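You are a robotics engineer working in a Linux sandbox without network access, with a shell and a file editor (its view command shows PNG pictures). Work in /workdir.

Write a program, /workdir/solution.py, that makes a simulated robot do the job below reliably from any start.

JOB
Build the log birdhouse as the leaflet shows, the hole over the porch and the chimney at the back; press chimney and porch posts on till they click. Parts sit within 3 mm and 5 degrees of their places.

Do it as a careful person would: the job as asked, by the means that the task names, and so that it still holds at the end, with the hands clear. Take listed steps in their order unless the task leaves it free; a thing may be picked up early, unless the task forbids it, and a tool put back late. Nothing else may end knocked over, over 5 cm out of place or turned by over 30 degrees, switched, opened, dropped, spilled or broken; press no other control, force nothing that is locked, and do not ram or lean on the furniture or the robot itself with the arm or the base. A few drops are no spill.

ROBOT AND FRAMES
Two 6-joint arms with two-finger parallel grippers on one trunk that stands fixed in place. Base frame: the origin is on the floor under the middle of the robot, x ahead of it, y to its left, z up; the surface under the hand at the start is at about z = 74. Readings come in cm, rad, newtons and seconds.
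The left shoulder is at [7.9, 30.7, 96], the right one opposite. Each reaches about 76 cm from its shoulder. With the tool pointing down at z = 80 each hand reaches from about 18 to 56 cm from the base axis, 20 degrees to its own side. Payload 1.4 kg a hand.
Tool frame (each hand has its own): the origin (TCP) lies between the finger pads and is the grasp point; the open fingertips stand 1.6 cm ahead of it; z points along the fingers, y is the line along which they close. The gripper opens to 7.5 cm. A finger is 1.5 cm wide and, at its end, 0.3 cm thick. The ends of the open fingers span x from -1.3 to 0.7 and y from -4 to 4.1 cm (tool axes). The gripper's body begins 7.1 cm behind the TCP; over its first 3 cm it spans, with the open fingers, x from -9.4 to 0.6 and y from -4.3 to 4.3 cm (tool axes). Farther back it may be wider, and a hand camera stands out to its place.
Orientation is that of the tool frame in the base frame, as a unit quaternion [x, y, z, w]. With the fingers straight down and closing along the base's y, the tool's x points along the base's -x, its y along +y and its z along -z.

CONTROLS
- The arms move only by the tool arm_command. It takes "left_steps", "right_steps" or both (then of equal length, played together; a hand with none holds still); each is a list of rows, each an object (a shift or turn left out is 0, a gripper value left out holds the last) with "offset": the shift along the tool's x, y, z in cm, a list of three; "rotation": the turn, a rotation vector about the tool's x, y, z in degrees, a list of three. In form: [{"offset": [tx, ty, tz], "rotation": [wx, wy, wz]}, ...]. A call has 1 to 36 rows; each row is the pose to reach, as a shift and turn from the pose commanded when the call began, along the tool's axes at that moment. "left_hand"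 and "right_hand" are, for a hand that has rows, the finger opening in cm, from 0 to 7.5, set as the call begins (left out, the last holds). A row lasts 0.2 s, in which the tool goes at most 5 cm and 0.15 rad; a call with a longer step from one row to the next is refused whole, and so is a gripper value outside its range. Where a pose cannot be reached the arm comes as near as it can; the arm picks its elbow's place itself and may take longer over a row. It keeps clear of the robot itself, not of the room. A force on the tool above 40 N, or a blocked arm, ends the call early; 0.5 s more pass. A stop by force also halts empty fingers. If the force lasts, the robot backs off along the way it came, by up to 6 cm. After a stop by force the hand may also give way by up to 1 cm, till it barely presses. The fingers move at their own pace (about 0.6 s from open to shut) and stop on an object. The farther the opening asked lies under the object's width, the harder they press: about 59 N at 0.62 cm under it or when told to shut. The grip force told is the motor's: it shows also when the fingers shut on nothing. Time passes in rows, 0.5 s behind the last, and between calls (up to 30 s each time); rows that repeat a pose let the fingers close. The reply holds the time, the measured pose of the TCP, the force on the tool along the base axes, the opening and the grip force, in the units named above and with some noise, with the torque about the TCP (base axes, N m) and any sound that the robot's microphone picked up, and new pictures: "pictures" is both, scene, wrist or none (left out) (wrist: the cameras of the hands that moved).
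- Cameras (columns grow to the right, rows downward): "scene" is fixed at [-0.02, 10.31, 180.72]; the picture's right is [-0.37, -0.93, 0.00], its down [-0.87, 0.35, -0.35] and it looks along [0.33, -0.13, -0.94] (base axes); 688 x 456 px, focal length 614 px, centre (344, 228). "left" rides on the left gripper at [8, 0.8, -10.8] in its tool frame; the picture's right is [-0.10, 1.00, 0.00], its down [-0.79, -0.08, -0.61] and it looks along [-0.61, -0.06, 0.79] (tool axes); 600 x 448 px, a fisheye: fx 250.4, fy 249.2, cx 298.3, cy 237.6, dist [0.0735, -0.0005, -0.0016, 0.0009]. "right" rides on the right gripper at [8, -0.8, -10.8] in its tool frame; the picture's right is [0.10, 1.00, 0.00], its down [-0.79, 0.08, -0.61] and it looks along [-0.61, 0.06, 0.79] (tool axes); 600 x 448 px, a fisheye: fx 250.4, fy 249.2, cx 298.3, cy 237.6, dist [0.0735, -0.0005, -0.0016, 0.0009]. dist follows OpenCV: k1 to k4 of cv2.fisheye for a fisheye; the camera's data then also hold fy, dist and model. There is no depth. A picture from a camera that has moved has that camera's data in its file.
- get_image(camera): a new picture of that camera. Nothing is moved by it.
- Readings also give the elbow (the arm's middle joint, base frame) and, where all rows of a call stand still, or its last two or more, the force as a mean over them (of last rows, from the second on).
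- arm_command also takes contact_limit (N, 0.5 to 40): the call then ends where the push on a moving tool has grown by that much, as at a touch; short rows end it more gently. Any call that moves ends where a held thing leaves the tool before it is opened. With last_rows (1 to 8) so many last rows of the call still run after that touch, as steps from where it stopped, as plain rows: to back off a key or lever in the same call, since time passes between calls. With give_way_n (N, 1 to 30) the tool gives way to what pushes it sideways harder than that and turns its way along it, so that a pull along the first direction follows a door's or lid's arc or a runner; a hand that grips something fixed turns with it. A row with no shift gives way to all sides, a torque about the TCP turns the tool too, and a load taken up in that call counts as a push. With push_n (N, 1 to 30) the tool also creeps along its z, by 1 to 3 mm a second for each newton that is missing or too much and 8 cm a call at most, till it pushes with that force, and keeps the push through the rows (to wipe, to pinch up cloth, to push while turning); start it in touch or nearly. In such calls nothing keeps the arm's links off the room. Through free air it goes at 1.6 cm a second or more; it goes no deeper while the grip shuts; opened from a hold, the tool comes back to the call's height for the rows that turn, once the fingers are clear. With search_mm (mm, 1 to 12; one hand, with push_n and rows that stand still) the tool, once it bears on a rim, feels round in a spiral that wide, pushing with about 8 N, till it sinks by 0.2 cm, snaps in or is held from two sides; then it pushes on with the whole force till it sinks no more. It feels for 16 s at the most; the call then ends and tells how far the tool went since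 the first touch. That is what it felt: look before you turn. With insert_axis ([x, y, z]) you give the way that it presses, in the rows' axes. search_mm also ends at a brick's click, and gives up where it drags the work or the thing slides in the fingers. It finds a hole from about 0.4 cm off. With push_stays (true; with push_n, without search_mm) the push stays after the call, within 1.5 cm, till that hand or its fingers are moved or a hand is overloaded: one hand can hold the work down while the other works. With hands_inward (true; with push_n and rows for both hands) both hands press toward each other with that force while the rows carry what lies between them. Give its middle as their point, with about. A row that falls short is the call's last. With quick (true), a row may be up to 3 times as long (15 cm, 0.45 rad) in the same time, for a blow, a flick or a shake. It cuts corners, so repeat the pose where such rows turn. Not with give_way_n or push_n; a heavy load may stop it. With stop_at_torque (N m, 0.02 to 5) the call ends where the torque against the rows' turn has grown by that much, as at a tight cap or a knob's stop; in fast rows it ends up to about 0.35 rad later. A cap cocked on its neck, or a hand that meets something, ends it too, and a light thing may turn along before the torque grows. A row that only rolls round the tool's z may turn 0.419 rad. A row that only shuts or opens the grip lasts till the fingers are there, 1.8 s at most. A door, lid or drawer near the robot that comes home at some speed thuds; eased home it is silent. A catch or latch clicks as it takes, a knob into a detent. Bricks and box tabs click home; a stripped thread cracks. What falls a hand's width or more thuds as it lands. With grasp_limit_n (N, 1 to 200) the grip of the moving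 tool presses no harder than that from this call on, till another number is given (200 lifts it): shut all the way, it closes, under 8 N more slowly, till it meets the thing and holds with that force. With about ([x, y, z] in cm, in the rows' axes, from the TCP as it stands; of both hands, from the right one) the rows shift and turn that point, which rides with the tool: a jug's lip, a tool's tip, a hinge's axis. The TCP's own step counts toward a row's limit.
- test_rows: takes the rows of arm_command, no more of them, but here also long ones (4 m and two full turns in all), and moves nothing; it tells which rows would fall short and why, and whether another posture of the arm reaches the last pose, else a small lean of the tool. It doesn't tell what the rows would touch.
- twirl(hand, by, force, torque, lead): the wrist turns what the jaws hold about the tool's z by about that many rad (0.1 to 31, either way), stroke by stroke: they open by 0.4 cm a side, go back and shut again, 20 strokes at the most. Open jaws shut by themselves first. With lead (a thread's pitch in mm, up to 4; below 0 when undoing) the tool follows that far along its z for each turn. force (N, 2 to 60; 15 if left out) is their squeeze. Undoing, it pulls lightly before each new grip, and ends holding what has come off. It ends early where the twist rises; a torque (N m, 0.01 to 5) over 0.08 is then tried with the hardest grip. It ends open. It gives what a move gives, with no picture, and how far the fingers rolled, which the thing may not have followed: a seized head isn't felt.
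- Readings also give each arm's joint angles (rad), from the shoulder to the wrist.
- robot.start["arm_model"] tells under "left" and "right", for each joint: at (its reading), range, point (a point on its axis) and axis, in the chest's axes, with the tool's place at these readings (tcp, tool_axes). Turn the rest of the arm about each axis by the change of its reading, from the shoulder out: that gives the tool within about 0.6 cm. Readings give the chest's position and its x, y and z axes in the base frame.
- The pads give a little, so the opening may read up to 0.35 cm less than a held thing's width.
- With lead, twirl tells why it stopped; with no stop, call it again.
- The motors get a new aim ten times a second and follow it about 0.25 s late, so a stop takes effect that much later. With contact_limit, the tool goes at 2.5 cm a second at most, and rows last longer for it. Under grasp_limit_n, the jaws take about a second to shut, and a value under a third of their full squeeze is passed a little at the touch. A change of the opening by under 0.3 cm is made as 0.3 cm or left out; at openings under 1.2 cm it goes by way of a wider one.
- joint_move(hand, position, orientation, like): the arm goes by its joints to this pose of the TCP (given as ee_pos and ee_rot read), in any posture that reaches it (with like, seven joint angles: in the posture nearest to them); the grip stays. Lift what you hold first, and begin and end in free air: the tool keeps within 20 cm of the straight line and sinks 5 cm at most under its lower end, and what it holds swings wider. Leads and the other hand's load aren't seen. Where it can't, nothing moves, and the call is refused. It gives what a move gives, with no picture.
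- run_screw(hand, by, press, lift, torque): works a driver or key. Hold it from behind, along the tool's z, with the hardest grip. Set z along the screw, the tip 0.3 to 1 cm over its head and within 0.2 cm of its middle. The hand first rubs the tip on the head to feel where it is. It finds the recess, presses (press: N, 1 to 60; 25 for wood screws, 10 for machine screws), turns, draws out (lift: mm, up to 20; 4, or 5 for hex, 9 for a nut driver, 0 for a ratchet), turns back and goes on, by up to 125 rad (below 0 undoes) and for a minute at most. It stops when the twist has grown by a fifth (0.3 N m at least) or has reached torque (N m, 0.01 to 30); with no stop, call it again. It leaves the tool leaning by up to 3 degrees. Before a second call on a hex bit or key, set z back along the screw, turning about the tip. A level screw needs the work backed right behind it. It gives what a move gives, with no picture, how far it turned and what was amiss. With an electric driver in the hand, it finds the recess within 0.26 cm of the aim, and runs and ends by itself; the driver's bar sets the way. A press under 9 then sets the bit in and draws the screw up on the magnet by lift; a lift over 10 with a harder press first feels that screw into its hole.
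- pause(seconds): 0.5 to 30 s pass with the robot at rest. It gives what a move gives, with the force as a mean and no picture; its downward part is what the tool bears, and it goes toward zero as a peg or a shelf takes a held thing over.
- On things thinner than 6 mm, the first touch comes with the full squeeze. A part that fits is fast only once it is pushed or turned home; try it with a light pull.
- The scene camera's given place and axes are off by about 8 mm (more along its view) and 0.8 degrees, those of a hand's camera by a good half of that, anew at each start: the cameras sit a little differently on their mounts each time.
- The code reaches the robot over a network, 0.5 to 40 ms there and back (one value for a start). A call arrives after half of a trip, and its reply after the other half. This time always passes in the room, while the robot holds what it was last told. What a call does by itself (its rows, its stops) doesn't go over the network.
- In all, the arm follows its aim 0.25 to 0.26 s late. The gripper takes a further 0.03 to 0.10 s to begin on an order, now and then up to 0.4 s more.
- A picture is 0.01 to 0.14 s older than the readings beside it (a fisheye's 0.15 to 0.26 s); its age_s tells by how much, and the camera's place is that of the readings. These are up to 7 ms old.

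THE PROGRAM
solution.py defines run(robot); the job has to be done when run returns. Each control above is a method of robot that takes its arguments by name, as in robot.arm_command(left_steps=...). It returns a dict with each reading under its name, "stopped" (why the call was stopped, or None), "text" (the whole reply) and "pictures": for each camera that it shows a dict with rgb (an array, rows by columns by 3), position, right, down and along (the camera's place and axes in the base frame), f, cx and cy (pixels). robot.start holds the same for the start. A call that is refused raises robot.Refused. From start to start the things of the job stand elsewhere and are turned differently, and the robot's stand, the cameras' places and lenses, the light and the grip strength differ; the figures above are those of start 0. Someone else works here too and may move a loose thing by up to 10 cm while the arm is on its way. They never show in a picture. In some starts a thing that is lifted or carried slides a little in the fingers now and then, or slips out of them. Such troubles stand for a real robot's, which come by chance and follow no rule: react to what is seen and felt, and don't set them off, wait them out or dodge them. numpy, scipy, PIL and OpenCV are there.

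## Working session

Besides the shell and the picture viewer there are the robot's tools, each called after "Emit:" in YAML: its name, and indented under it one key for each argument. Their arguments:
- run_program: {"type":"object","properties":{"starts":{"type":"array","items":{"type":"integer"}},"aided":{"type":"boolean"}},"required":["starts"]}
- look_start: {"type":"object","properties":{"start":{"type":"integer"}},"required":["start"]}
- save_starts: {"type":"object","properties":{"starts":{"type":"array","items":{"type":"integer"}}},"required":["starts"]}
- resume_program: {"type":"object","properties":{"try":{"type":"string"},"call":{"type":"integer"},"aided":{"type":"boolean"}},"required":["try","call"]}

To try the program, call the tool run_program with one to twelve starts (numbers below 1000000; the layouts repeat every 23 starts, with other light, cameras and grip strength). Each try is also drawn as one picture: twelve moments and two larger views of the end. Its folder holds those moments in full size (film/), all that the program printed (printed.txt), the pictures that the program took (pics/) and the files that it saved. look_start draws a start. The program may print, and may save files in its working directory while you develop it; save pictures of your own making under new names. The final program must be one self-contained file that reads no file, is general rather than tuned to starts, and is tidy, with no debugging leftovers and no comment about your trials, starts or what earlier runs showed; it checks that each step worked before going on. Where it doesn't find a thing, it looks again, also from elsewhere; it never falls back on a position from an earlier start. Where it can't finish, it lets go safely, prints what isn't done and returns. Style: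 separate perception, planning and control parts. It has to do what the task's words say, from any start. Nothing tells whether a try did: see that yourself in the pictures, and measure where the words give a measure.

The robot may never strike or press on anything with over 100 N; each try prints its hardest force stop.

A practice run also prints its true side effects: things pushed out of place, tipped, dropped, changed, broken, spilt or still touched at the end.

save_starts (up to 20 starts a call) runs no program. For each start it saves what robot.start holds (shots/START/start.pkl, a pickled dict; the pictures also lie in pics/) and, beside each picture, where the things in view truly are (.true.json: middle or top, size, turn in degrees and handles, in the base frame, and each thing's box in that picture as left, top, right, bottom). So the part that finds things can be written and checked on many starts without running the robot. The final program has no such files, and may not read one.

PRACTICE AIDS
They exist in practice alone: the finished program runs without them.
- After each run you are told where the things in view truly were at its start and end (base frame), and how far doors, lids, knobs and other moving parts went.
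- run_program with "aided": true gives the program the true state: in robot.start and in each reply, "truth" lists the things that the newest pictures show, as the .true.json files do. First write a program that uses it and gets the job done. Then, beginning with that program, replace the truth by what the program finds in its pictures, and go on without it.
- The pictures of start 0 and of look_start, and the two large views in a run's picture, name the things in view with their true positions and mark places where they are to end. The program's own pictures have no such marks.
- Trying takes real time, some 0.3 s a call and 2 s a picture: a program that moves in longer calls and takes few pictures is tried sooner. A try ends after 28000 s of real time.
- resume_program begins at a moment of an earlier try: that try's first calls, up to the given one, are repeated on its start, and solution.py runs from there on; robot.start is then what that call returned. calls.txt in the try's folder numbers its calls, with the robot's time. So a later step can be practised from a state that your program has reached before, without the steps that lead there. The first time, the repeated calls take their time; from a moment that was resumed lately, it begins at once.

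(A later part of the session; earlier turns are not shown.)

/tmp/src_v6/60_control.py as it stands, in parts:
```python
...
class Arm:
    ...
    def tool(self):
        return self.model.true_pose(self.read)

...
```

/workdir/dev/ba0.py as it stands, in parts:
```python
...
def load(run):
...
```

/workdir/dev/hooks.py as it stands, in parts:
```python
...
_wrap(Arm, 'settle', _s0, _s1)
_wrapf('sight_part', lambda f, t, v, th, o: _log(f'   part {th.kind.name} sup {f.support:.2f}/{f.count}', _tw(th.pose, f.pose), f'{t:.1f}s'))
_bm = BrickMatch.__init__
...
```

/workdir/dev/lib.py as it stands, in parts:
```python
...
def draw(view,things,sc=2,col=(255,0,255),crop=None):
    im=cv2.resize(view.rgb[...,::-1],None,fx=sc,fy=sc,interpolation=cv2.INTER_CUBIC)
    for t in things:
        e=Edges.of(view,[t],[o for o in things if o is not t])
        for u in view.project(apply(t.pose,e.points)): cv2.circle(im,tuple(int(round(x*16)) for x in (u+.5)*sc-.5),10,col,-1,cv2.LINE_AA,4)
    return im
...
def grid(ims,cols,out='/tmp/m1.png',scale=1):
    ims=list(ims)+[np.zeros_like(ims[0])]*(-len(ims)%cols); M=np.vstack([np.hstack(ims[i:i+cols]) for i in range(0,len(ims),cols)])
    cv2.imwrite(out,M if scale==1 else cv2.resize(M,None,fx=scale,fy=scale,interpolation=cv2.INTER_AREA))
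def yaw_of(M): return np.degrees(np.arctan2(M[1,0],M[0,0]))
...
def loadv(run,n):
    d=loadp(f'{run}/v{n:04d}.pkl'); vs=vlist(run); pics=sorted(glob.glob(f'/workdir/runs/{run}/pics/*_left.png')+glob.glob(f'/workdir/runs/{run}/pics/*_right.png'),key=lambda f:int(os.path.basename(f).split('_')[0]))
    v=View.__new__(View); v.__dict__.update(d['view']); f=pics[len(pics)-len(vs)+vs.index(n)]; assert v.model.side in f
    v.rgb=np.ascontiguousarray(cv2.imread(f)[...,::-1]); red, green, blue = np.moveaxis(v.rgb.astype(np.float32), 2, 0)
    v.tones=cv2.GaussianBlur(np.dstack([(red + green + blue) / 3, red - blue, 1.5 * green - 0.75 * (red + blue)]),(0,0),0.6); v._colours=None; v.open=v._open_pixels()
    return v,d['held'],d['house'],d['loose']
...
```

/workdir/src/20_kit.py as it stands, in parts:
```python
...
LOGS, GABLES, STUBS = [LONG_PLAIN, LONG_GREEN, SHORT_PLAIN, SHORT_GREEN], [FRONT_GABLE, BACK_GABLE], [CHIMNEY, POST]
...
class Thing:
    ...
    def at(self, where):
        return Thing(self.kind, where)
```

Emit:
run_program:
  starts: [24,26,28,32,37,43]
  aided: true

```text
start 24: the program ran to its end; ended at 2155 s after 1375 calls; force stops 0; side effects: none; picture: runs/029_start24/film.png
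truly, at the start (base frame, cm): birdhouse floor middle [52.0, -2.3, 79.4], turned -96.0 degrees; long plain log middle [35.5, 0.8, 75.0], turned -108.0 degrees; long plain log middle [56.8, 11.8, 75.0], turned 0.0 degrees; short plain log middle [37.8, -16.3, 75.0], turned -10.0 degrees; short plain log middle [38.0, -21.5, 75.0], turned 0.0 degrees; long plain log middle [36.7, 11.1, 75.0], turned 1.0 degrees; long plain log middle [57.5, 15.5, 75.0], turned 0.0 degrees; short green log middle [38.5, -26.7, 75.0], turned -11.0 degrees; short green log middle [52.8, -37.9, 75.0], turned 2.0 degrees; long green log middle [38.2, 16.6, 75.0], turned 12.0 degrees; long green log middle [59.7, 29.3, 75.0], turned -8.0 degrees; short plain log middle [36.3, -32.2, 75.0], turned 7.0 degrees; short plain log middle [37.4, -39.5, 75.0], turned 28.0 degrees; long plain log middle [38.4, 23.7, 75.0], turned -6.0 degrees; long plain log middle [57.1, 22.8, 75.0], turned 1.0 degrees; gable with a hole middle [41.7, 31.2, 77.7], turned -4.0 degrees
truly, at the end (base frame, cm): birdhouse floor middle [48.7, -3.9, 79.4], turned 145.0 degrees; long plain log middle [58.1, 18.8, 75.1], turned -55.0 degrees; long plain log middle [44.8, -9.3, 78.6], turned -36.0 degrees; short plain log middle [38.3, -17.1, 75.0], turned 4.0 degrees; short plain log middle [42.8, -2.6, 77.6], turned 55.0 degrees; long plain log middle [49.7, -2.4, 76.6], turned -36.0 degrees; long plain log middle [54.3, 13.1, 75.0], turned -22.0 degrees; short green log middle [38.5, -26.7, 75.0], turned -11.0 degrees; short green log middle [52.8, -37.9, 75.0], turned 2.0 degrees; long green log middle [38.2, 16.7, 75.0], turned 12.0 degrees; long green log middle [59.7, 29.3, 75.0], turned -8.0 degrees; short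 plain log middle [39.9, -30.5, 75.0], turned -6.0 degrees; short plain log middle [51.7, -9.1, 77.6], turned 55.0 degrees; long plain log middle [50.6, 12.1, 75.0], turned -21.0 degrees; long plain log middle [44.9, -9.4, 76.6], turned -35.0 degrees; gable with a hole middle [41.7, 31.2, 77.7], turned -4.0 degrees
Setback: PRACTICE DROP of long plain log at [34.84  0.47 91.41].
Setback: PRACTICE DROP of long plain log at [49.96 -0.1  87.59].
Setback: PRACTICE DROP of short plain log at [ 42.83 -25.63  85.08].
Setback: PRACTICE DROP of short plain log at [ 36.21 -15.49  91.01].
Setback: a long plain log is not where it was.
Setback: a long plain log is not where it was.
Setback: a long plain log is not where it was.
Setback: PRACTICE DROP of long plain log at [42.29 11.79 86.07].
Setback: PRACTICE DROP of long plain log at [42.6   2.33 90.8 ].
Setback: a long plain log is not where it was.
Setback: a long plain log is not where it was.
Setback: PRACTICE DROP of long plain log at [53.1  17.69 82.93].
Setback: a long plain log is not where it was.
Setback: a long plain log is not where it was.
Setback: a long plain log is not found.
Setback: a long plain log is not where it was.
Setback: a long plain log is not where it was.
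Setback: a long plain log is not where it was.
Stopped: a long plain log is not where it was.
Not in place: 3 x long plain log, 2 x short green log, 2 x long green log, 2 x short plain log, 1 x plain gable, 1 x gable with a hole, 1 x roof, 1 x chimney, 2 x porch post
todo 15 calls 1375 cpu 446

start 26: the program ran to its end; ended at 1553 s after 1059 calls; force stops 0; side effects: none; picture: runs/029_start26/film.png
truly, at the start (base frame, cm): birdhouse floor middle [50.9, -14.1, 79.4], turned -82.0 degrees; long plain log middle [27.9, -10.8, 75.0], turned 93.0 degrees; long plain log middle [54.9, -1.3, 75.0], turned 2.0 degrees; short plain log middle [33.5, -30.5, 75.0], turned 12.0 degrees; short plain log middle [48.3, -30.8, 75.0], turned -6.0 degrees; long plain log middle [31.8, 3.5, 75.0], turned 14.0 degrees; long plain log middle [55.3, 5.4, 75.0], turned -3.0 degrees; short green log middle [32.5, -36.6, 75.0], turned -11.0 degrees; short green log middle [32.1, -52.9, 75.0], turned -9.0 degrees; long green log middle [35.4, 10.1, 75.0], turned 0.0 degrees; long green log middle [52.6, 15.6, 75.0], turned -9.0 degrees; short plain log middle [33.0, -41.5, 75.0], turned 0.0 degrees; short plain log middle [29.2, -46.4, 75.0], turned 165.0 degrees; long plain log middle [32.9, 15.1, 75.0], turned 2.0 degrees; long plain log middle [55.2, 9.7, 75.0], turned 2.0 degrees; gable with a hole middle [31.7, 19.7, 77.7], turned 1.0 degrees
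truly, at the end (base frame, cm): birdhouse floor middle [44.8, -13.9, 79.4], turned -82.0 degrees; long plain log middle [51.3, -13.1, 76.6], turned 97.0 degrees; long plain log middle [43.0, -14.2, 82.6], turned -82.0 degrees; short plain log middle [47.9, -19.0, 81.6], turned 8.0 degrees; short plain log middle [47.9, -19.0, 77.6], turned 8.0 degrees; long plain log middle [43.1, -14.1, 76.6], turned 98.0 degrees; long plain log middle [51.3, -13.0, 78.6], turned -82.0 degrees; short green log middle [47.9, -19.0, 79.6], turned 8.0 degrees; short green log middle [46.4, -8.1, 79.6], turned 8.0 degrees; long green log middle [51.4, -13.1, 80.6], turned 98.0 degrees; long green log middle [43.0, -14.1, 80.6], turned -82.0 degrees; short plain log middle [46.5, -8.1, 77.6], turned 8.0 degrees; short plain log middle [46.5, -8.2, 81.6], turned -172.0 degrees; long plain log middle [43.0, -14.1, 78.6], turned -82.0 degrees; gable with a hole middle [43.0, -14.2, 87.2], turned 98.0 degrees; plain gable middle [51.4, -13.1, 87.2], turned 98.0 degrees
Setback: PRACTICE DROP of long plain log at [48.26 -5.41 91.6 ].
Setback: PRACTICE DROP of short green log at [ 35.53 -50.43  80.62].
Setback: PRACTICE DROP of short green log at [ 40.87 -40.3   83.11].
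Setback: a long plain log is not where it was.
Setback: PRACTICE DROP of long plain log at [38.86 -6.12 87.54].
Setback: PRACTICE DROP of long plain log at [35.47 -0.28 91.2 ].
Setback: PRACTICE DROP of long plain log at [37.1  -1.88 82.08].
Setback: PRACTICE DROP of long plain log at [36.75 -0.61 96.46].
Setback: PRACTICE DROP of long plain log at [32.42 -2.96 91.14].
Setback: PRACTICE DROP of plain gable at [54.45 21.48 90.9 ].
Setback: PRACTICE DROP of plain gable at [54.98 18.5  90.66].
Setback: PRACTICE DROP of plain gable at [48.87  4.21 84.16].
Setback: the house does not look as expected.
Setback: PRACTICE DROP of porch post at [43.85 32.86 79.41].
Setback: PRACTICE DROP of porch post at [42.74 25.37 84.27].
The birdhouse is built.
todo 0 calls 1059 cpu 192

start 28: the program ran to its end; ended at 1684 s after 951 calls; force stops 0; side effects: none; picture: runs/029_start28/film.png
truly, at the start (base frame, cm): birdhouse floor middle [47.5, -7.0, 79.4], turned -81.0 degrees; long plain log middle [39.9, 6.6, 75.0], turned -3.0 degrees; long plain log middle [65.6, -6.9, 75.0], turned 71.0 degrees; short plain log middle [37.6, -23.8, 75.0], turned 1.0 degrees; short plain log middle [35.0, -28.1, 75.0], turned 180.0 degrees; long plain log middle [39.5, 10.5, 75.0], turned 0.0 degrees; long plain log middle [60.7, 9.6, 75.0], turned -8.0 degrees; short green log middle [38.0, -31.5, 75.0], turned 0.0 degrees; short green log middle [35.7, -46.5, 75.0], turned -4.0 degrees; long green log middle [43.2, 15.6, 75.0], turned 1.0 degrees; long green log middle [57.5, 20.5, 75.0], turned 0.0 degrees; short plain log middle [37.0, -35.9, 75.0], turned -1.0 degrees; short plain log middle [35.2, -42.1, 75.0], turned -4.0 degrees; long plain log middle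 [37.5, 20.1, 75.0], turned 3.0 degrees; long plain log middle [61.4, 15.8, 75.0], turned 171.0 degrees; gable with a hole middle [43.3, 25.6, 77.7], turned 10.0 degrees
truly, at the end (base frame, cm): birdhouse floor middle [47.5, -7.0, 79.4], turned -81.0 degrees; long plain log middle [39.9, 6.6, 75.0], turned -3.0 degrees; long plain log middle [67.1, 28.5, 75.0], turned 116.0 degrees; short plain log middle [37.6, -23.8, 75.0], turned 1.0 degrees; short plain log middle [35.0, -28.1, 75.0], turned 180.0 degrees; long plain log middle [39.5, 10.5, 75.0], turned 0.0 degrees; long plain log middle [60.7, 9.6, 75.0], turned -8.0 degrees; short green log middle [38.0, -31.5, 75.0], turned 0.0 degrees; short green log middle [35.7, -46.5, 75.0], turned -4.0 degrees; long green log middle [43.2, 15.6, 75.0], turned 1.0 degrees; long green log middle [57.5, 20.5, 75.0], turned 0.0 degrees; short plain log middle [37.0, -35.9, 75.0], turned -1.0 degrees; short plain log middle [35.2, -42.1, 75.0], turned -4.0 degrees; long plain log middle [37.5, 20.1, 75.0], turned 3.0 degrees; long plain log middle [61.4, 15.8, 75.0], turned 171.0 degrees; gable with a hole middle [43.5, 22.4, 76.3], turned 7.0 degrees
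Setback: a gable with a hole is not where it was.
Setback: a plain gable is not where it was.
Setback: the long plain log did not stay where it was put.
Setback: a long plain log is not found.
Setback: a long plain log is not found.
Setback: a long plain log is not found.
Setback: a long plain log is not found.
Setback: a long plain log is not found.
Setback: a long plain log is not found.
Setback: a long plain log is not found.
Stopped: a long plain log is not found.
Not in place: 6 x long plain log, 4 x short plain log, 2 x short green log, 2 x long green log, 1 x plain gable, 1 x gable with a hole, 1 x roof, 1 x chimney, 2 x porch post
todo 20 calls 951 cpu 626

start 32: the program ran to its end; ended at 2514 s after 1731 calls; force stops 0; side effects: none; picture: runs/029_start32/film.png
truly, at the start (base frame, cm): birdhouse floor middle [49.5, -8.2, 79.4], turned -91.0 degrees; long plain log middle [32.7, 3.3, 75.0], turned -99.0 degrees; long plain log middle [56.7, 7.9, 75.0], turned -17.0 degrees; short plain log middle [25.9, -8.1, 75.0], turned 110.0 degrees; short plain log middle [32.1, -22.0, 75.0], turned -3.0 degrees; long plain log middle [34.8, 15.6, 75.0], turned 5.0 degrees; long plain log middle [54.1, 14.7, 75.0], turned -5.0 degrees; short green log middle [33.0, -26.5, 75.0], turned 0.0 degrees; short green log middle [35.8, -42.8, 75.0], turned -1.0 degrees; long green log middle [35.3, 21.8, 75.0], turned 1.0 degrees; long green log middle [53.0, 25.5, 75.0], turned 1.0 degrees; short plain log middle [35.3, -30.6, 75.0], turned 179.0 degrees; short plain log middle [31.3, -36.5, 75.0], turned 9.0 degrees; long plain log middle [35.0, 28.6, 75.0], turned -9.0 degrees; long plain log middle [56.3, 19.9, 75.0], turned -1.0 degrees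; gable with a hole middle [33.0, 35.1, 77.7], turned -13.0 degrees
truly, at the end (base frame, cm): birdhouse floor middle [46.1, -8.2, 79.4], turned -57.0 degrees; long plain log middle [44.7, -9.2, 78.6], turned -57.0 degrees; short plain log middle [45.2, -2.2, 81.6], turned 33.0 degrees; short plain log middle [51.2, -11.5, 77.6], turned 33.0 degrees; long plain log middle [51.7, -4.6, 82.6], turned -57.0 degrees; long plain log middle [44.7, -9.2, 76.6], turned -57.0 degrees; short green log middle [51.2, -11.4, 79.6], turned 33.0 degrees; short green log middle [45.2, -2.3, 79.6], turned 34.0 degrees; long green log middle [44.7, -9.2, 80.6], turned -57.0 degrees; long green log middle [51.7, -4.6, 80.6], turned -57.0 degrees; short plain log middle [51.2, -11.5, 81.6], turned -147.0 degrees; short plain log middle [45.2, -2.3, 77.6], turned 33.0 degrees; long plain log middle [44.7, -9.2, 82.6], turned -57.0 degrees; long plain log middle [51.7, -4.6, 78.6], turned -57.0 degrees; gable with a hole middle [33.0, 35.1, 77.7], turned -13.0 degrees; plain gable middle [58.5, 26.2, 74.8], turned -3.0 degrees
Setback: a short plain log is not where it was.
Setback: PRACTICE DROP of short green log at [ 30.29 -40.62  90.66].
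Setback: PRACTICE DROP of short green log at [ 34.08 -41.37  91.69].
Setback: PRACTICE DROP of short green log at [ 36.37 -32.55  82.52].
Setback: PRACTICE DROP of short plain log at [37.38 -8.79 88.26].
Setback: PRACTICE DROP of short plain log at [32.66 -9.57 82.41].
Setback: PRACTICE DROP of short plain log at [48.6  26.67 91.27].
Setback: PRACTICE DROP of short plain log at [49.62 19.2  87.11].
Setback: PRACTICE DROP of short plain log at [46.57 15.24 87.24].
Setback: PRACTICE DROP of long plain log at [42.53  7.32 88.33].
Setback: PRACTICE DROP of plain gable at [55.23 30.71 95.15].
Setback: a plain gable is not found.
Setback: a plain gable is not found.
Setback: a plain gable is not found.
Setback: a plain gable is not found.
Setback: a plain gable is not found.
Setback: a plain gable is not found.
Setback: a plain gable is not found.
Setback: a plain gable is not found.
Setback: a plain gable is not found.
Stopped: a plain gable is not found.
Not in place: 1 x plain gable, 1 x gable with a hole, 1 x roof, 1 x chimney, 2 x porch post
todo 6 calls 1731 cpu 426

start 37: the program ran to its end; ended at 2204 s after 1412 calls; force stops 0; side effects: none; picture: runs/029_start37/film.png
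truly, at the start (base frame, cm): birdhouse floor middle [48.3, -1.2, 79.4], turned -90.0 degrees; long plain log middle [35.2, 10.6, 75.0], turned 3.0 degrees; long plain log middle [52.5, 10.5, 75.0], turned 0.0 degrees; short plain log middle [32.5, -1.6, 75.0], turned 122.0 degrees; short plain log middle [36.2, -15.1, 75.0], turned 5.0 degrees; long plain log middle [35.1, 15.3, 75.0], turned 4.0 degrees; long plain log middle [58.3, 15.2, 75.0], turned 6.0 degrees; short green log middle [35.8, -25.5, 75.0], turned 180.0 degrees; short green log middle [33.5, -41.6, 75.0], turned 175.0 degrees; long green log middle [31.7, 19.9, 75.0], turned 2.0 degrees; long green log middle [57.8, 24.7, 75.0], turned -5.0 degrees; short plain log middle [31.3, -30.1, 75.0], turned -6.0 degrees; short plain log middle [35.1, -34.8, 75.0], turned 3.0 degrees; long plain log middle [32.0, 26.5, 75.0], turned -15.0 degrees; long plain log middle [53.7, 19.9, 75.0], turned -2.0 degrees; gable with a hole middle [40.6, 36.3, 77.7], turned -13.0 degrees
truly, at the end (base frame, cm): birdhouse floor middle [47.1, -1.2, 79.4], turned -68.0 degrees; long plain log middle [45.4, -1.9, 78.6], turned -68.0 degrees; long plain log middle [45.4, -1.9, 76.6], turned -68.0 degrees; short plain log middle [47.3, 4.8, 77.6], turned -158.0 degrees; short plain log middle [51.4, -5.4, 77.6], turned 22.0 degrees; long plain log middle [35.1, 15.2, 75.0], turned 4.0 degrees; long plain log middle [53.2, 1.3, 78.6], turned -68.0 degrees; short green log middle [51.3, -5.4, 79.6], turned -158.0 degrees; short green log middle [47.3, 4.8, 79.6], turned -158.0 degrees; long green log middle [45.4, -1.9, 80.6], turned -68.0 degrees; long green log middle [53.3, 1.3, 80.6], turned -68.0 degrees; short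 plain log middle [23.7, 4.8, 75.1], turned 78.0 degrees; short plain log middle [51.4, -5.3, 81.6], turned 22.0 degrees; long plain log middle [32.0, 26.5, 75.0], turned -15.0 degrees; long plain log middle [53.2, 1.2, 76.6], turned -68.0 degrees; gable with a hole middle [40.6, 36.3, 77.7], turned -13.0 degrees
Setback: PRACTICE DROP of long green log at [36.38 14.61 83.92].
Setback: there is no way to bring a long green log to its place.
Setback: PRACTICE DROP of long green log at [33.57 -9.89 85.51].
Setback: PRACTICE DROP of short plain log at [33.16  2.95 87.35].
Setback: PRACTICE DROP of short plain log at [37.85  4.26 90.75].
Setback: the right hand has no clear way.
Setback: a short plain log is not where it was.
Setback: a short plain log is not found.
Setback: a short plain log is not found.
Setback: a short plain log is not where it was.
Setback: a short plain log is not found.
Setback: a short plain log is not found.
Setback: a short plain log is not where it was.
Stopped: a short plain log is not found.
Not in place: 1 x short plain log, 2 x long plain log, 1 x plain gable, 1 x gable with a hole, 1 x roof, 1 x chimney, 2 x porch post
todo 9 calls 1412 cpu 431

start 43: the program ran to its end; ended at 1063 s after 674 calls; force stops 1, the hardest at 40 N; side effects: none; picture: runs/029_start43/film.png
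truly, at the start (base frame, cm): birdhouse floor middle [48.8, -3.9, 79.4], turned -89.0 degrees; long plain log middle [38.3, 8.8, 75.0], turned 7.0 degrees; long plain log middle [63.4, -1.0, 75.0], turned -83.0 degrees; short plain log middle [37.2, -17.3, 75.0], turned -2.0 degrees; short plain log middle [39.4, -22.6, 75.0], turned -3.0 degrees; long plain log middle [40.0, 15.6, 75.0], turned 3.0 degrees; long plain log middle [57.6, 13.9, 75.0], turned -2.0 degrees; short green log middle [38.0, -26.5, 75.0], turned 0.0 degrees; short green log middle [41.5, -41.2, 75.0], turned 2.0 degrees; long green log middle [38.1, 21.4, 75.0], turned -4.0 degrees; long green log middle [63.6, 27.9, 75.0], turned -5.0 degrees; short plain log middle [37.3, -31.1, 75.0], turned 5.0 degrees; short plain log middle [39.2, -35.7, 75.0], turned 1.0 degrees; long plain log middle [40.6, 26.5, 75.0], turned 0.0 degrees; long plain log middle [55.2, 20.4, 75.0], turned 2.0 degrees; gable with a hole middle [43.2, 32.6, 77.7], turned -7.0 degrees
truly, at the end (base frame, cm): birdhouse floor middle [43.8, 0.2, 79.4], turned -66.0 degrees; long plain log middle [49.8, 2.9, 76.6], turned -66.0 degrees; long plain log middle [63.4, -1.0, 75.0], turned -83.0 degrees; short plain log middle [43.8, 6.2, 77.6], turned 24.0 degrees; short plain log middle [42.4, -11.3, 75.0], turned 24.0 degrees; long plain log middle [49.8, 2.9, 78.6], turned -66.0 degrees; long plain log middle [42.2, -0.5, 78.6], turned -66.0 degrees; short green log middle [48.3, -3.8, 79.6], turned 25.0 degrees; short green log middle [43.8, 6.1, 79.6], turned 24.0 degrees; long green log middle [49.8, 2.8, 80.6], turned -66.0 degrees; long green log middle [42.2, -0.5, 80.6], turned -66.0 degrees; short plain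 log middle [48.2, -3.8, 81.6], turned 24.0 degrees; short plain log middle [48.2, -3.9, 77.6], turned 24.0 degrees; long plain log middle [42.1, -0.6, 76.6], turned -66.0 degrees; long plain log middle [55.2, 20.3, 75.0], turned 1.0 degrees; gable with a hole middle [43.2, 32.6, 77.7], turned -7.0 degrees
Setback: PRACTICE DROP of long plain log at [53.06 36.52 86.52].
Setback: PRACTICE DROP of short plain log at [ 42.48 -10.83  86.99].
Setback: PRACTICE DROP of long plain log at [54.17 17.72 90.71].
Setback: PRACTICE DROP of short plain log at [ 46.27 -21.24  83.98].
Setback: the short plain log lies otherwise than planned for.
Setback: the short plain log lies otherwise than planned for.
Setback: the right arm stopped: stopped in row 2 (right hand): the force on the tool passed its limit at 40 N (the readings are from after the stop); the commanded pose is now the measured one.
Setback: the short plain log lies otherwise than planned for.
Setback: a short plain log is not where it was.
Setback: a short plain log is not where it was.
Setback: a short plain log is not where it was.
Setback: a short plain log is not where it was.
Setback: the short plain log lies otherwise than planned for.
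Setback: a short plain log is not where it was.
Setback: a short plain log is not where it was.
Stopped: the short plain log lies otherwise than planned for.
Not in place: 1 x short plain log, 2 x long plain log, 1 x plain gable, 1 x gable with a hole, 1 x roof, 1 x chimney, 2 x porch post
todo 9 calls 674 cpu 180
```

```bash
cd /workdir; W=230 ./show 029_start28 1 140 | head -40; ls runs/029_start28/film
```

```text
[74] find 22 views 4 found 14 doubt []
[74] part porch post sup 0.87/109 [-0.37 -0.21 0.04 -0.01 0.01 -6.24]
[74] part porch post sup 0.87/109 [ -2.79 -4.4 0.03 0.03 0.04 173.64]
[74] part porch post sup 0.78/139 [-0.39 -0.18 0.03 0.01 -0.01 -6.19]
[74] part porch post sup 0.79/110 [ -2.84 -4.3 -0.02 -0. 0. 172.82]
[74] part porch post sup 0.87/88 [-0.44 -0.3 0.01 0.01 -0.01 -5.69]
[74] part porch post sup 0.86/78 [ -2.87 -4.5 0.02 -0. -0. 174.13]
[74] part porch post sup 0.75/137 [ 0.1 0.17 0.05 0.03 -0.04 0.03]
[74] part porch post sup 0.79/127 [ -3.33 -3.26 0.07 -0.07 -0.06 179.93]
[74] part porch post sup 0.89/105 [ 0.01 0.13 0.04 0. -0. 0.33]
[74] part porch post sup 0.89/105 [ -3.42 -3.28 0.06 0.01 0.01 -179.78]
[74] part porch post sup 0.85/109 [0. 0.07 0.02 0. 0.01 0.18]
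[74] part porch post sup 0.85/109 [ -3.42 -3.35 0.04 0.01 0.02 -179.9 ]
[74] part porch post sup 0.32/127 [ 0.14 -0.22 0.02 0. -0. 0.53]
[74] part porch post sup 0.35/108 [ 0.11 -0.24 0.01 0. -0. -0.94]
[74] part porch post sup 0.35/126 [-0.01 -0.11 0.01 0. -0. 0.01]
[74] part porch post sup 0.35/103 [ -1.09 -2.23 -0. -0. 0. -32.44]
[74] part porch post sup 0.32/131 [ 0.26 -0.07 0.03 -0. -0. 0.18]
[74] part porch post sup 0.36/111 [-0.07 -0.15 0. -0. -0.01 -1.11]
[74] part porch post sup 0.37/127 [ 0.41 -0.17 0.04 -0. 0. 1.81]
[74] part porch post sup 0.46/103 [ 0.08 -1.1 0.03 0. 0.01 -17.59]
[74] part porch post sup 0.29/125 [ 0.11 -0.3 0.01 -0. -0. 1.56]
[74] part porch post sup 0.33/103 [ 0.05 -0.21 0.01 -0. -0. 0.25]
[74] part porch post sup 0.40/125 [ 0.14 0.53 0.01 0. 0. -17.39]
[74] part porch post sup 0.44/103 [ 0.15 -0.05 0.02 -0. 0. -0.3 ]
[74] part porch post sup 0.45/109 [ 0.36 0.04 0.03 -0. -0. 0.32]
[74] part porch post sup 0.40/132 [ 0.35 -0.17 0.04 0. -0. -0.79]
[74] part porch post sup 0.44/104 [ 1.1 0.1 0.04 0.03 0. 15.97]
[74] part porch post sup 0.37/132 [ 0.36 -0.05 0.05 -0. -0. -0.05]
[74] part porch post sup 0.41/76 [ 0.57 0.3 0.03 -0. 0. -0.02]
[74] part porch post sup 0.40/89 [ 0.57 -0.15 0.05 -0. 0. 0.07]
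[74] part porch post sup 0.20/104 [ -0.45 -0.47 0. 0. 0. -18.46]
[74] part porch post sup 0.19/110 [-2. -1.07 0. -0. -0. 34.89]
[74] part porch post sup 0.23/112 [ -1.31 -0.34 0.02 0.01 0. -16.04]
[74] part porch post sup 0.20/127 [ 0.41 0.44 0.01 -0. -0. -17.9 ]
[74] part porch post sup 0.02/111 [ -1.57 -0.06 0. 0. 0. -15.83]
[74] part porch post sup 0.18/111 [ 1.42 -2.6 -0.02 0. -0. -178.65]
[74] part porch post sup 0.46/111 [ 1.07 -1.1 0.05 0.03 0. 16.63]
[74] part porch post sup 0.45/102 [ 0.92 -0.17 0.01 -0.01 0. -17.34]
[74] part porch post sup 0.45/109 [ 0.49 -0.25 0.04 0. -0. 0.21]
00_0s.png
01_43s.png
02_111s.png
03_180s.png
04_285s.png
05_398s.png
06_554s.png
07_780s.png
08_1022s.png
09_1268s.png
10_1489s.png
11_1684s.png
```

View /workdir/runs/029_start28/film.png

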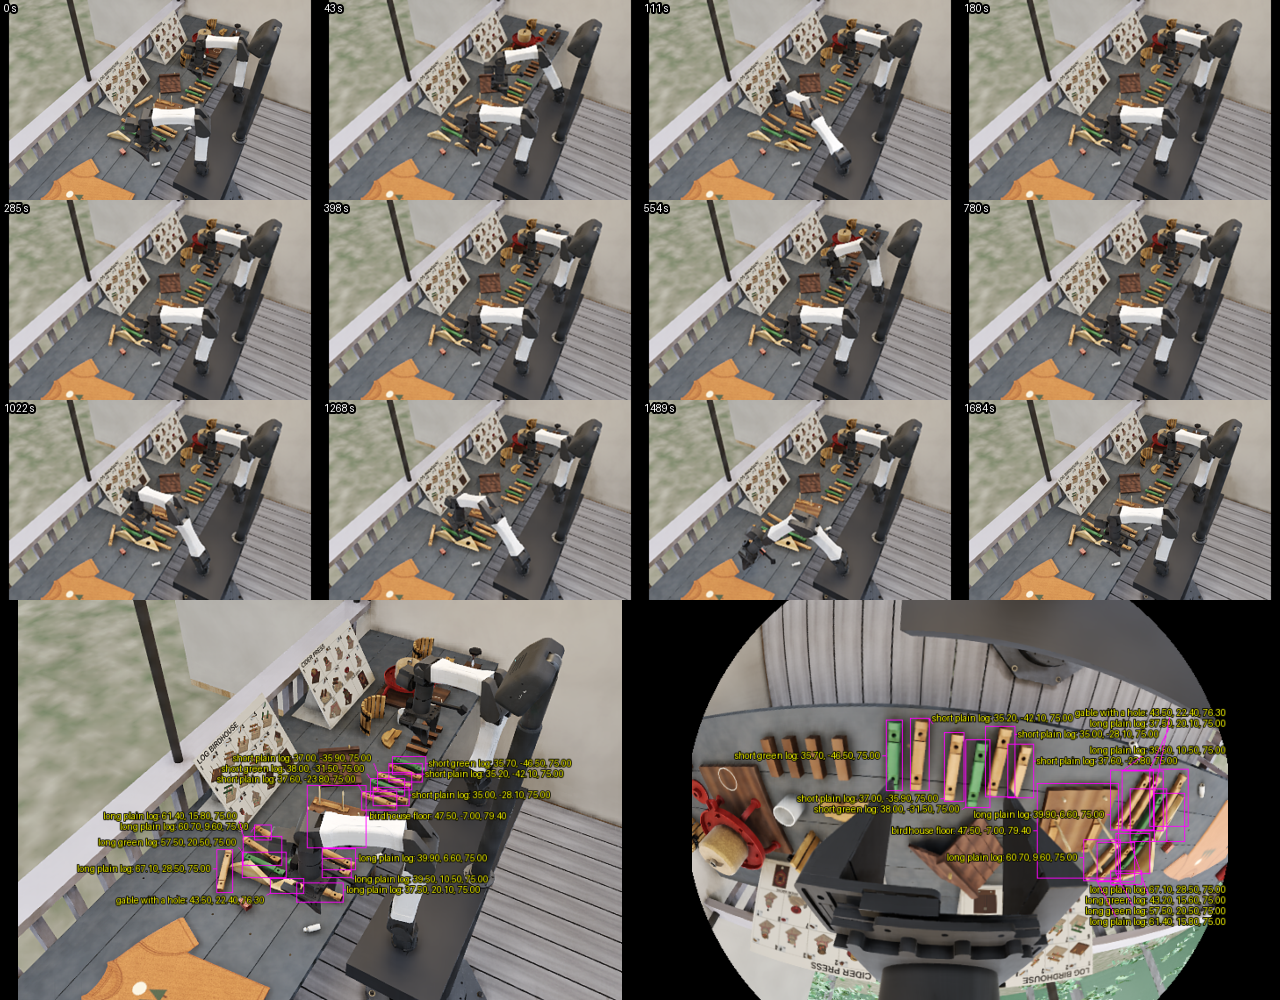

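```bash
cd /workdir; sed -i "s/_wrapf('sight_part', lambda f, t, v, th, o: _log/_wrapf('sight_part', lambda f, t, v, th, o: sys._getframe(2).f_code.co_name in ('see_loose', 'set_down', 'has_gone') and _log/" dev/hooks.py; W=260 ./show 029_start28 1 165 "part porch|part chim" | head -50
```

```text
[74] find 22 views 4 found 14 doubt []
[74] find 22 views 9 found 20 doubt []
[74] site [47.94 -7.18] -82 -> (array([44., -8.]), -58, ['long plain log', 'porch post', 'long plain log'])
[74] pick long plain log left [66.1 -7.4] up 1.0 pitch 52 w1.2/2.9 c1.8
[79] part long plain log sup 0.71/180 [-0.19 -0.08 -0.08 -0.1 -0.13 -0.3 ]
[84] set_down left [40. 30.] up 1.0 pitch 52 w1.2/2.9 c1.2
[87] part gable with a hole sup 0.48/156 [ 0.11 0.22 0.12 -0.01 -0.01 -0.05]
[87] TROUBLE Lost a gable with a hole is not where it was
[90] held sup 0.87/145 [ 0.02 0.03 0.05 0.21 -0.13 0.12]
[90] set_down left [46. 28.] up 1.0 pitch 52 w1.2/2.9 c0.9
[93] part plain gable sup 0.88/165 [-0.09 0.16 0.13 -0.14 0.07 -1.03]
[93] TROUBLE Lost a plain gable is not where it was
[96] held sup 0.78/145 [ 0. -0.01 0.06 0.24 -0.9 0.05]
[96] set_down left [68. 28.] up 1.0 pitch 51 w1.2/2.9 c0.4
[104] part long plain log sup 0.52/171 [ 0.13 -0.02 0.13 0.03 -0.13 1.89]
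[104] TROUBLE Lost the long plain log did not stay where it was put
[106] look_at [44.3 25.53 77.67] (22,)
[112] find 2 views {'long plain log': 2, 'plain gable': 1, 'gable with a hole': 1} found 1 doubt [('plain gable', [60.0, 25.0], 0.83), ('long plain log', [47.0, -57.0], 0.63), ('plain gable', [39.0, -58.0], 0.54)]
[112] look_at [63.63 27.53 77.67] (22,)
[118] find 4 views {'long plain log': 1, 'plain gable': 1, 'gable with a hole': 1} found 0 doubt [('plain gable', [60.0, 25.0], 0.82), ('long plain log', [47.0, -57.0], 0.63), ('plain gable', [39.0, -58.0], 0.54)]
[118] look_at [ 46.7 -56.62 75. ] (22,)
[123] find 5 views 4 found 0 doubt [('plain gable', [60.0, 25.0], 0.82), ('plain gable', [61.0, -59.0], 0.58), ('roof', [53.0, -25.0], 0.52)]
[123] look_at [ 51.42 -30.55 75. ] (28,)
[129] find 7 views 4 found 0 doubt [('plain gable', [60.0, 25.0], 0.82), ('roof', [59.0, -33.0], 0.65), ('plain gable', [61.0, -59.0], 0.58)]
[129] look_at [ 59.05 -32.66 79.5 ] (28,)
[135] find 9 views 5 found 1 doubt [('plain gable', [60.0, 25.0], 0.82), ('short plain log', [37.0, 20.0], 0.59), ('plain gable', [61.0, -59.0], 0.58)]
[135] look_at [37.08 20. 75. ] (22,)
[143] find 11 views 4 found 1 doubt [('plain gable', [60.0, 25.0], 0.82), ('plain gable', [60.0, -59.0], 0.51), ('long plain log', [60.0, -59.0], 0.39)]
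[143] look_at [ 34.81 -42.44 75. ] (22,)
[151] find 13 views {'long plain log': 1, 'plain gable': 1, 'gable with a hole': 1} found 0 doubt [('plain gable', [60.0, 25.0], 0.82), ('plain gable', [61.0, -61.0], 0.38), ('long plain log', [71.0, 56.0], 0.32)]
[151] look_at [ 37.01 -57.25 75. ] (22,)
[154] find 14 views {'long plain log': 1, 'plain gable': 1, 'gable with a hole': 1} found 0 doubt [('plain gable', [60.0, 25.0], 0.82), ('plain gable', [60.0, -60.0], 0.44), ('long plain log', [71.0, 56.0], 0.32)]
[154] look_at [59.77 56.2 75. ] (22,)
[162] find 16 views {'long plain log': 1, 'plain gable': 1, 'gable with a hole': 1} found 0 doubt [('plain gable', [60.0, 25.0], 0.82), ('plain gable', [60.0, -60.0], 0.44), ('long plain log', [12.0, -40.0], 0.28)]
```

```bash
cd /workdir; sed -n '/^\[84 /,/^\[105 /p' runs/029_start28/log.txt | grep -E "look|glide|cmd" | cut -c1-170 | head -30; cat > /tmp/t.py <<'E'
from lib import *
run='029_start28'; ims=[]
for n in (79,87,90,93,96,104):
    v,h,house,loose=loadv(run,n); im=draw(v,loose+house+([h.at(v.tool@h.pose)] if h else []),1); cv2.putText(im,str(n),(5,20),0,.7,(0,255,255),2); ims.append(im)
    if n==87: print([(t.kind.name,t.middle,yaw_of(t.pose)) for t in loose if t.kind in GABLES+STUBS])
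grid(ims,3,scale=.85)
for n in (79,87,93,104):
  print([(t['name'],t['centre'],t['yaw'],t['tilt']) for t in pickle.load(open(f'/workdir/runs/{run}/t{n:04d}.pkl','rb')) if 'log' not in t['name']])
E
./py /tmp/t.py
```

```text
[84 118s]      glide miss [ 0.01  0.03 -0.35  0.1   0.01 -0.07] F [0.5, -0.5, -1.4]
[87 124s]    look left [46.23 33.78 80.54]
[89 127s]      glide miss [-0.02 -0.03 -0.21  0.06  0.21 -0.19] F [0.1, -0.1, -1.2]
[90 127s]    look left [46.21 33.75 83.33]
[93 129s]    look left [52.08 31.65 80.56]
[95 132s]      glide miss [-0.02 -0.03 -0.18 -0.05 -0.14 -0.12] F [0.8, 1.0, -1.7]
[96 132s]    look left [52.06 31.62 83.38]
[99 138s]    look left [64.59 34.24 81.14]
[100 140s]      glide miss [ 1.22  0.18  1.45 -0.3  -4.15  0.72] F [-0.6, 0.2, 3.2]
[101 142s]      glide miss [ 0.04  0.14 -0.04  0.68  0.05 -0.02] F [0.9, -0.3, 3.3]
[102 143s]    cmd left 2 {'left_hand': 2.8899999999999997} w 2.88 F [1.3, 1.0, 4.2]  
[103 145s]      glide miss [-1.41 -0.05 -1.55  0.42  3.93 -0.43] F [0.0, 0.2, 0.1]
[104 145s]    look left [62.84 34.17 79.03]
[106 148s]      glide miss [-0.03  0.02 -0.21 -0.02  0.12  0.01] F [-0.3, -0.6, -0.6]
[106 148s]  look_at [44.3  25.53 77.67] (22,)
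[108 153s]    cmd left 18 {'left_hand': 7.5} w 7.47 F [0.1, 0.8, 0.2]  
[109 153s]    look left [45.61 23.67 87.63]
[111 155s]    cmd left 9 {'left_hand': 7.5} w 7.47 F [-0.1, -0.4, 0.3]  
[112 155s]    look left [44.27 20.41 86.61]
[112 155s]  look_at [63.63 27.53 77.67] (22,)
[114 164s]    cmd left 14 {'left_hand': 7.5} w 7.47 F [-1.8, -0.2, -0.8]  
[115 164s]    look left [59.24 24.61 86.66]
[117 170s]    cmd left 30 {'left_hand': 7.5} w 7.47 F [-0.3, -0.3, -0.7]  
[118 170s]    look left [60.04 29.37 87.25]
[118 170s]  look_at [ 46.7  -56.62  75.  ] (22,)
[122 184s]    cmd right 17 {'right_hand': 7.5} w 7.5 F [-0.9, 0.0, 0.8]  
[123 184s]    look right [ 44.09 -49.12  81.34]
[123 184s]  look_at [ 51.42 -30.55  75.  ] (28,)
[125 198s]    cmd right 24 {'right_hand': 7.5} w 7.5 F [-0.6, -0.4, -1.7]  
[126 198s]    look right [ 46.6  -25.15  88.89]
[('gable with a hole', array([44.3 , 25.53, 77.67]), np.float64(9.424543962983066)), ('plain gable', array([63.63, 27.53, 77.67]), np.float64(10.405362285707948)), ('porch post', array([28.25,  0.44, 74.8 ]), np.float64(53.760446558667496)), ('chimney', array([55.5 , 35.54, 75.18]), np.float64(-108.0)), ('porch post', array([33.69, 33.36, 74.8 ]), np.float64(44.927184012562925))]
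[('birdhouse floor', [47.5, -7.0, 79.4], -81.0, 0), ('gable with a hole', [43.3, 25.6, 77.7], 10.0, 0)]
[('birdhouse floor', [47.5, -7.0, 79.4], -81.0, 0), ('gable with a hole', [43.3, 25.6, 77.7], 10.0, 0)]
[('birdhouse floor', [47.5, -7.0, 79.4], -81.0, 0), ('gable with a hole', [43.8, 22.4, 76.3], 8.0, 64)]
[('birdhouse floor', [47.5, -7.0, 79.4], -81.0, 0), ('gable with a hole', [43.5, 22.4, 76.3], 7.0, 65)]
```

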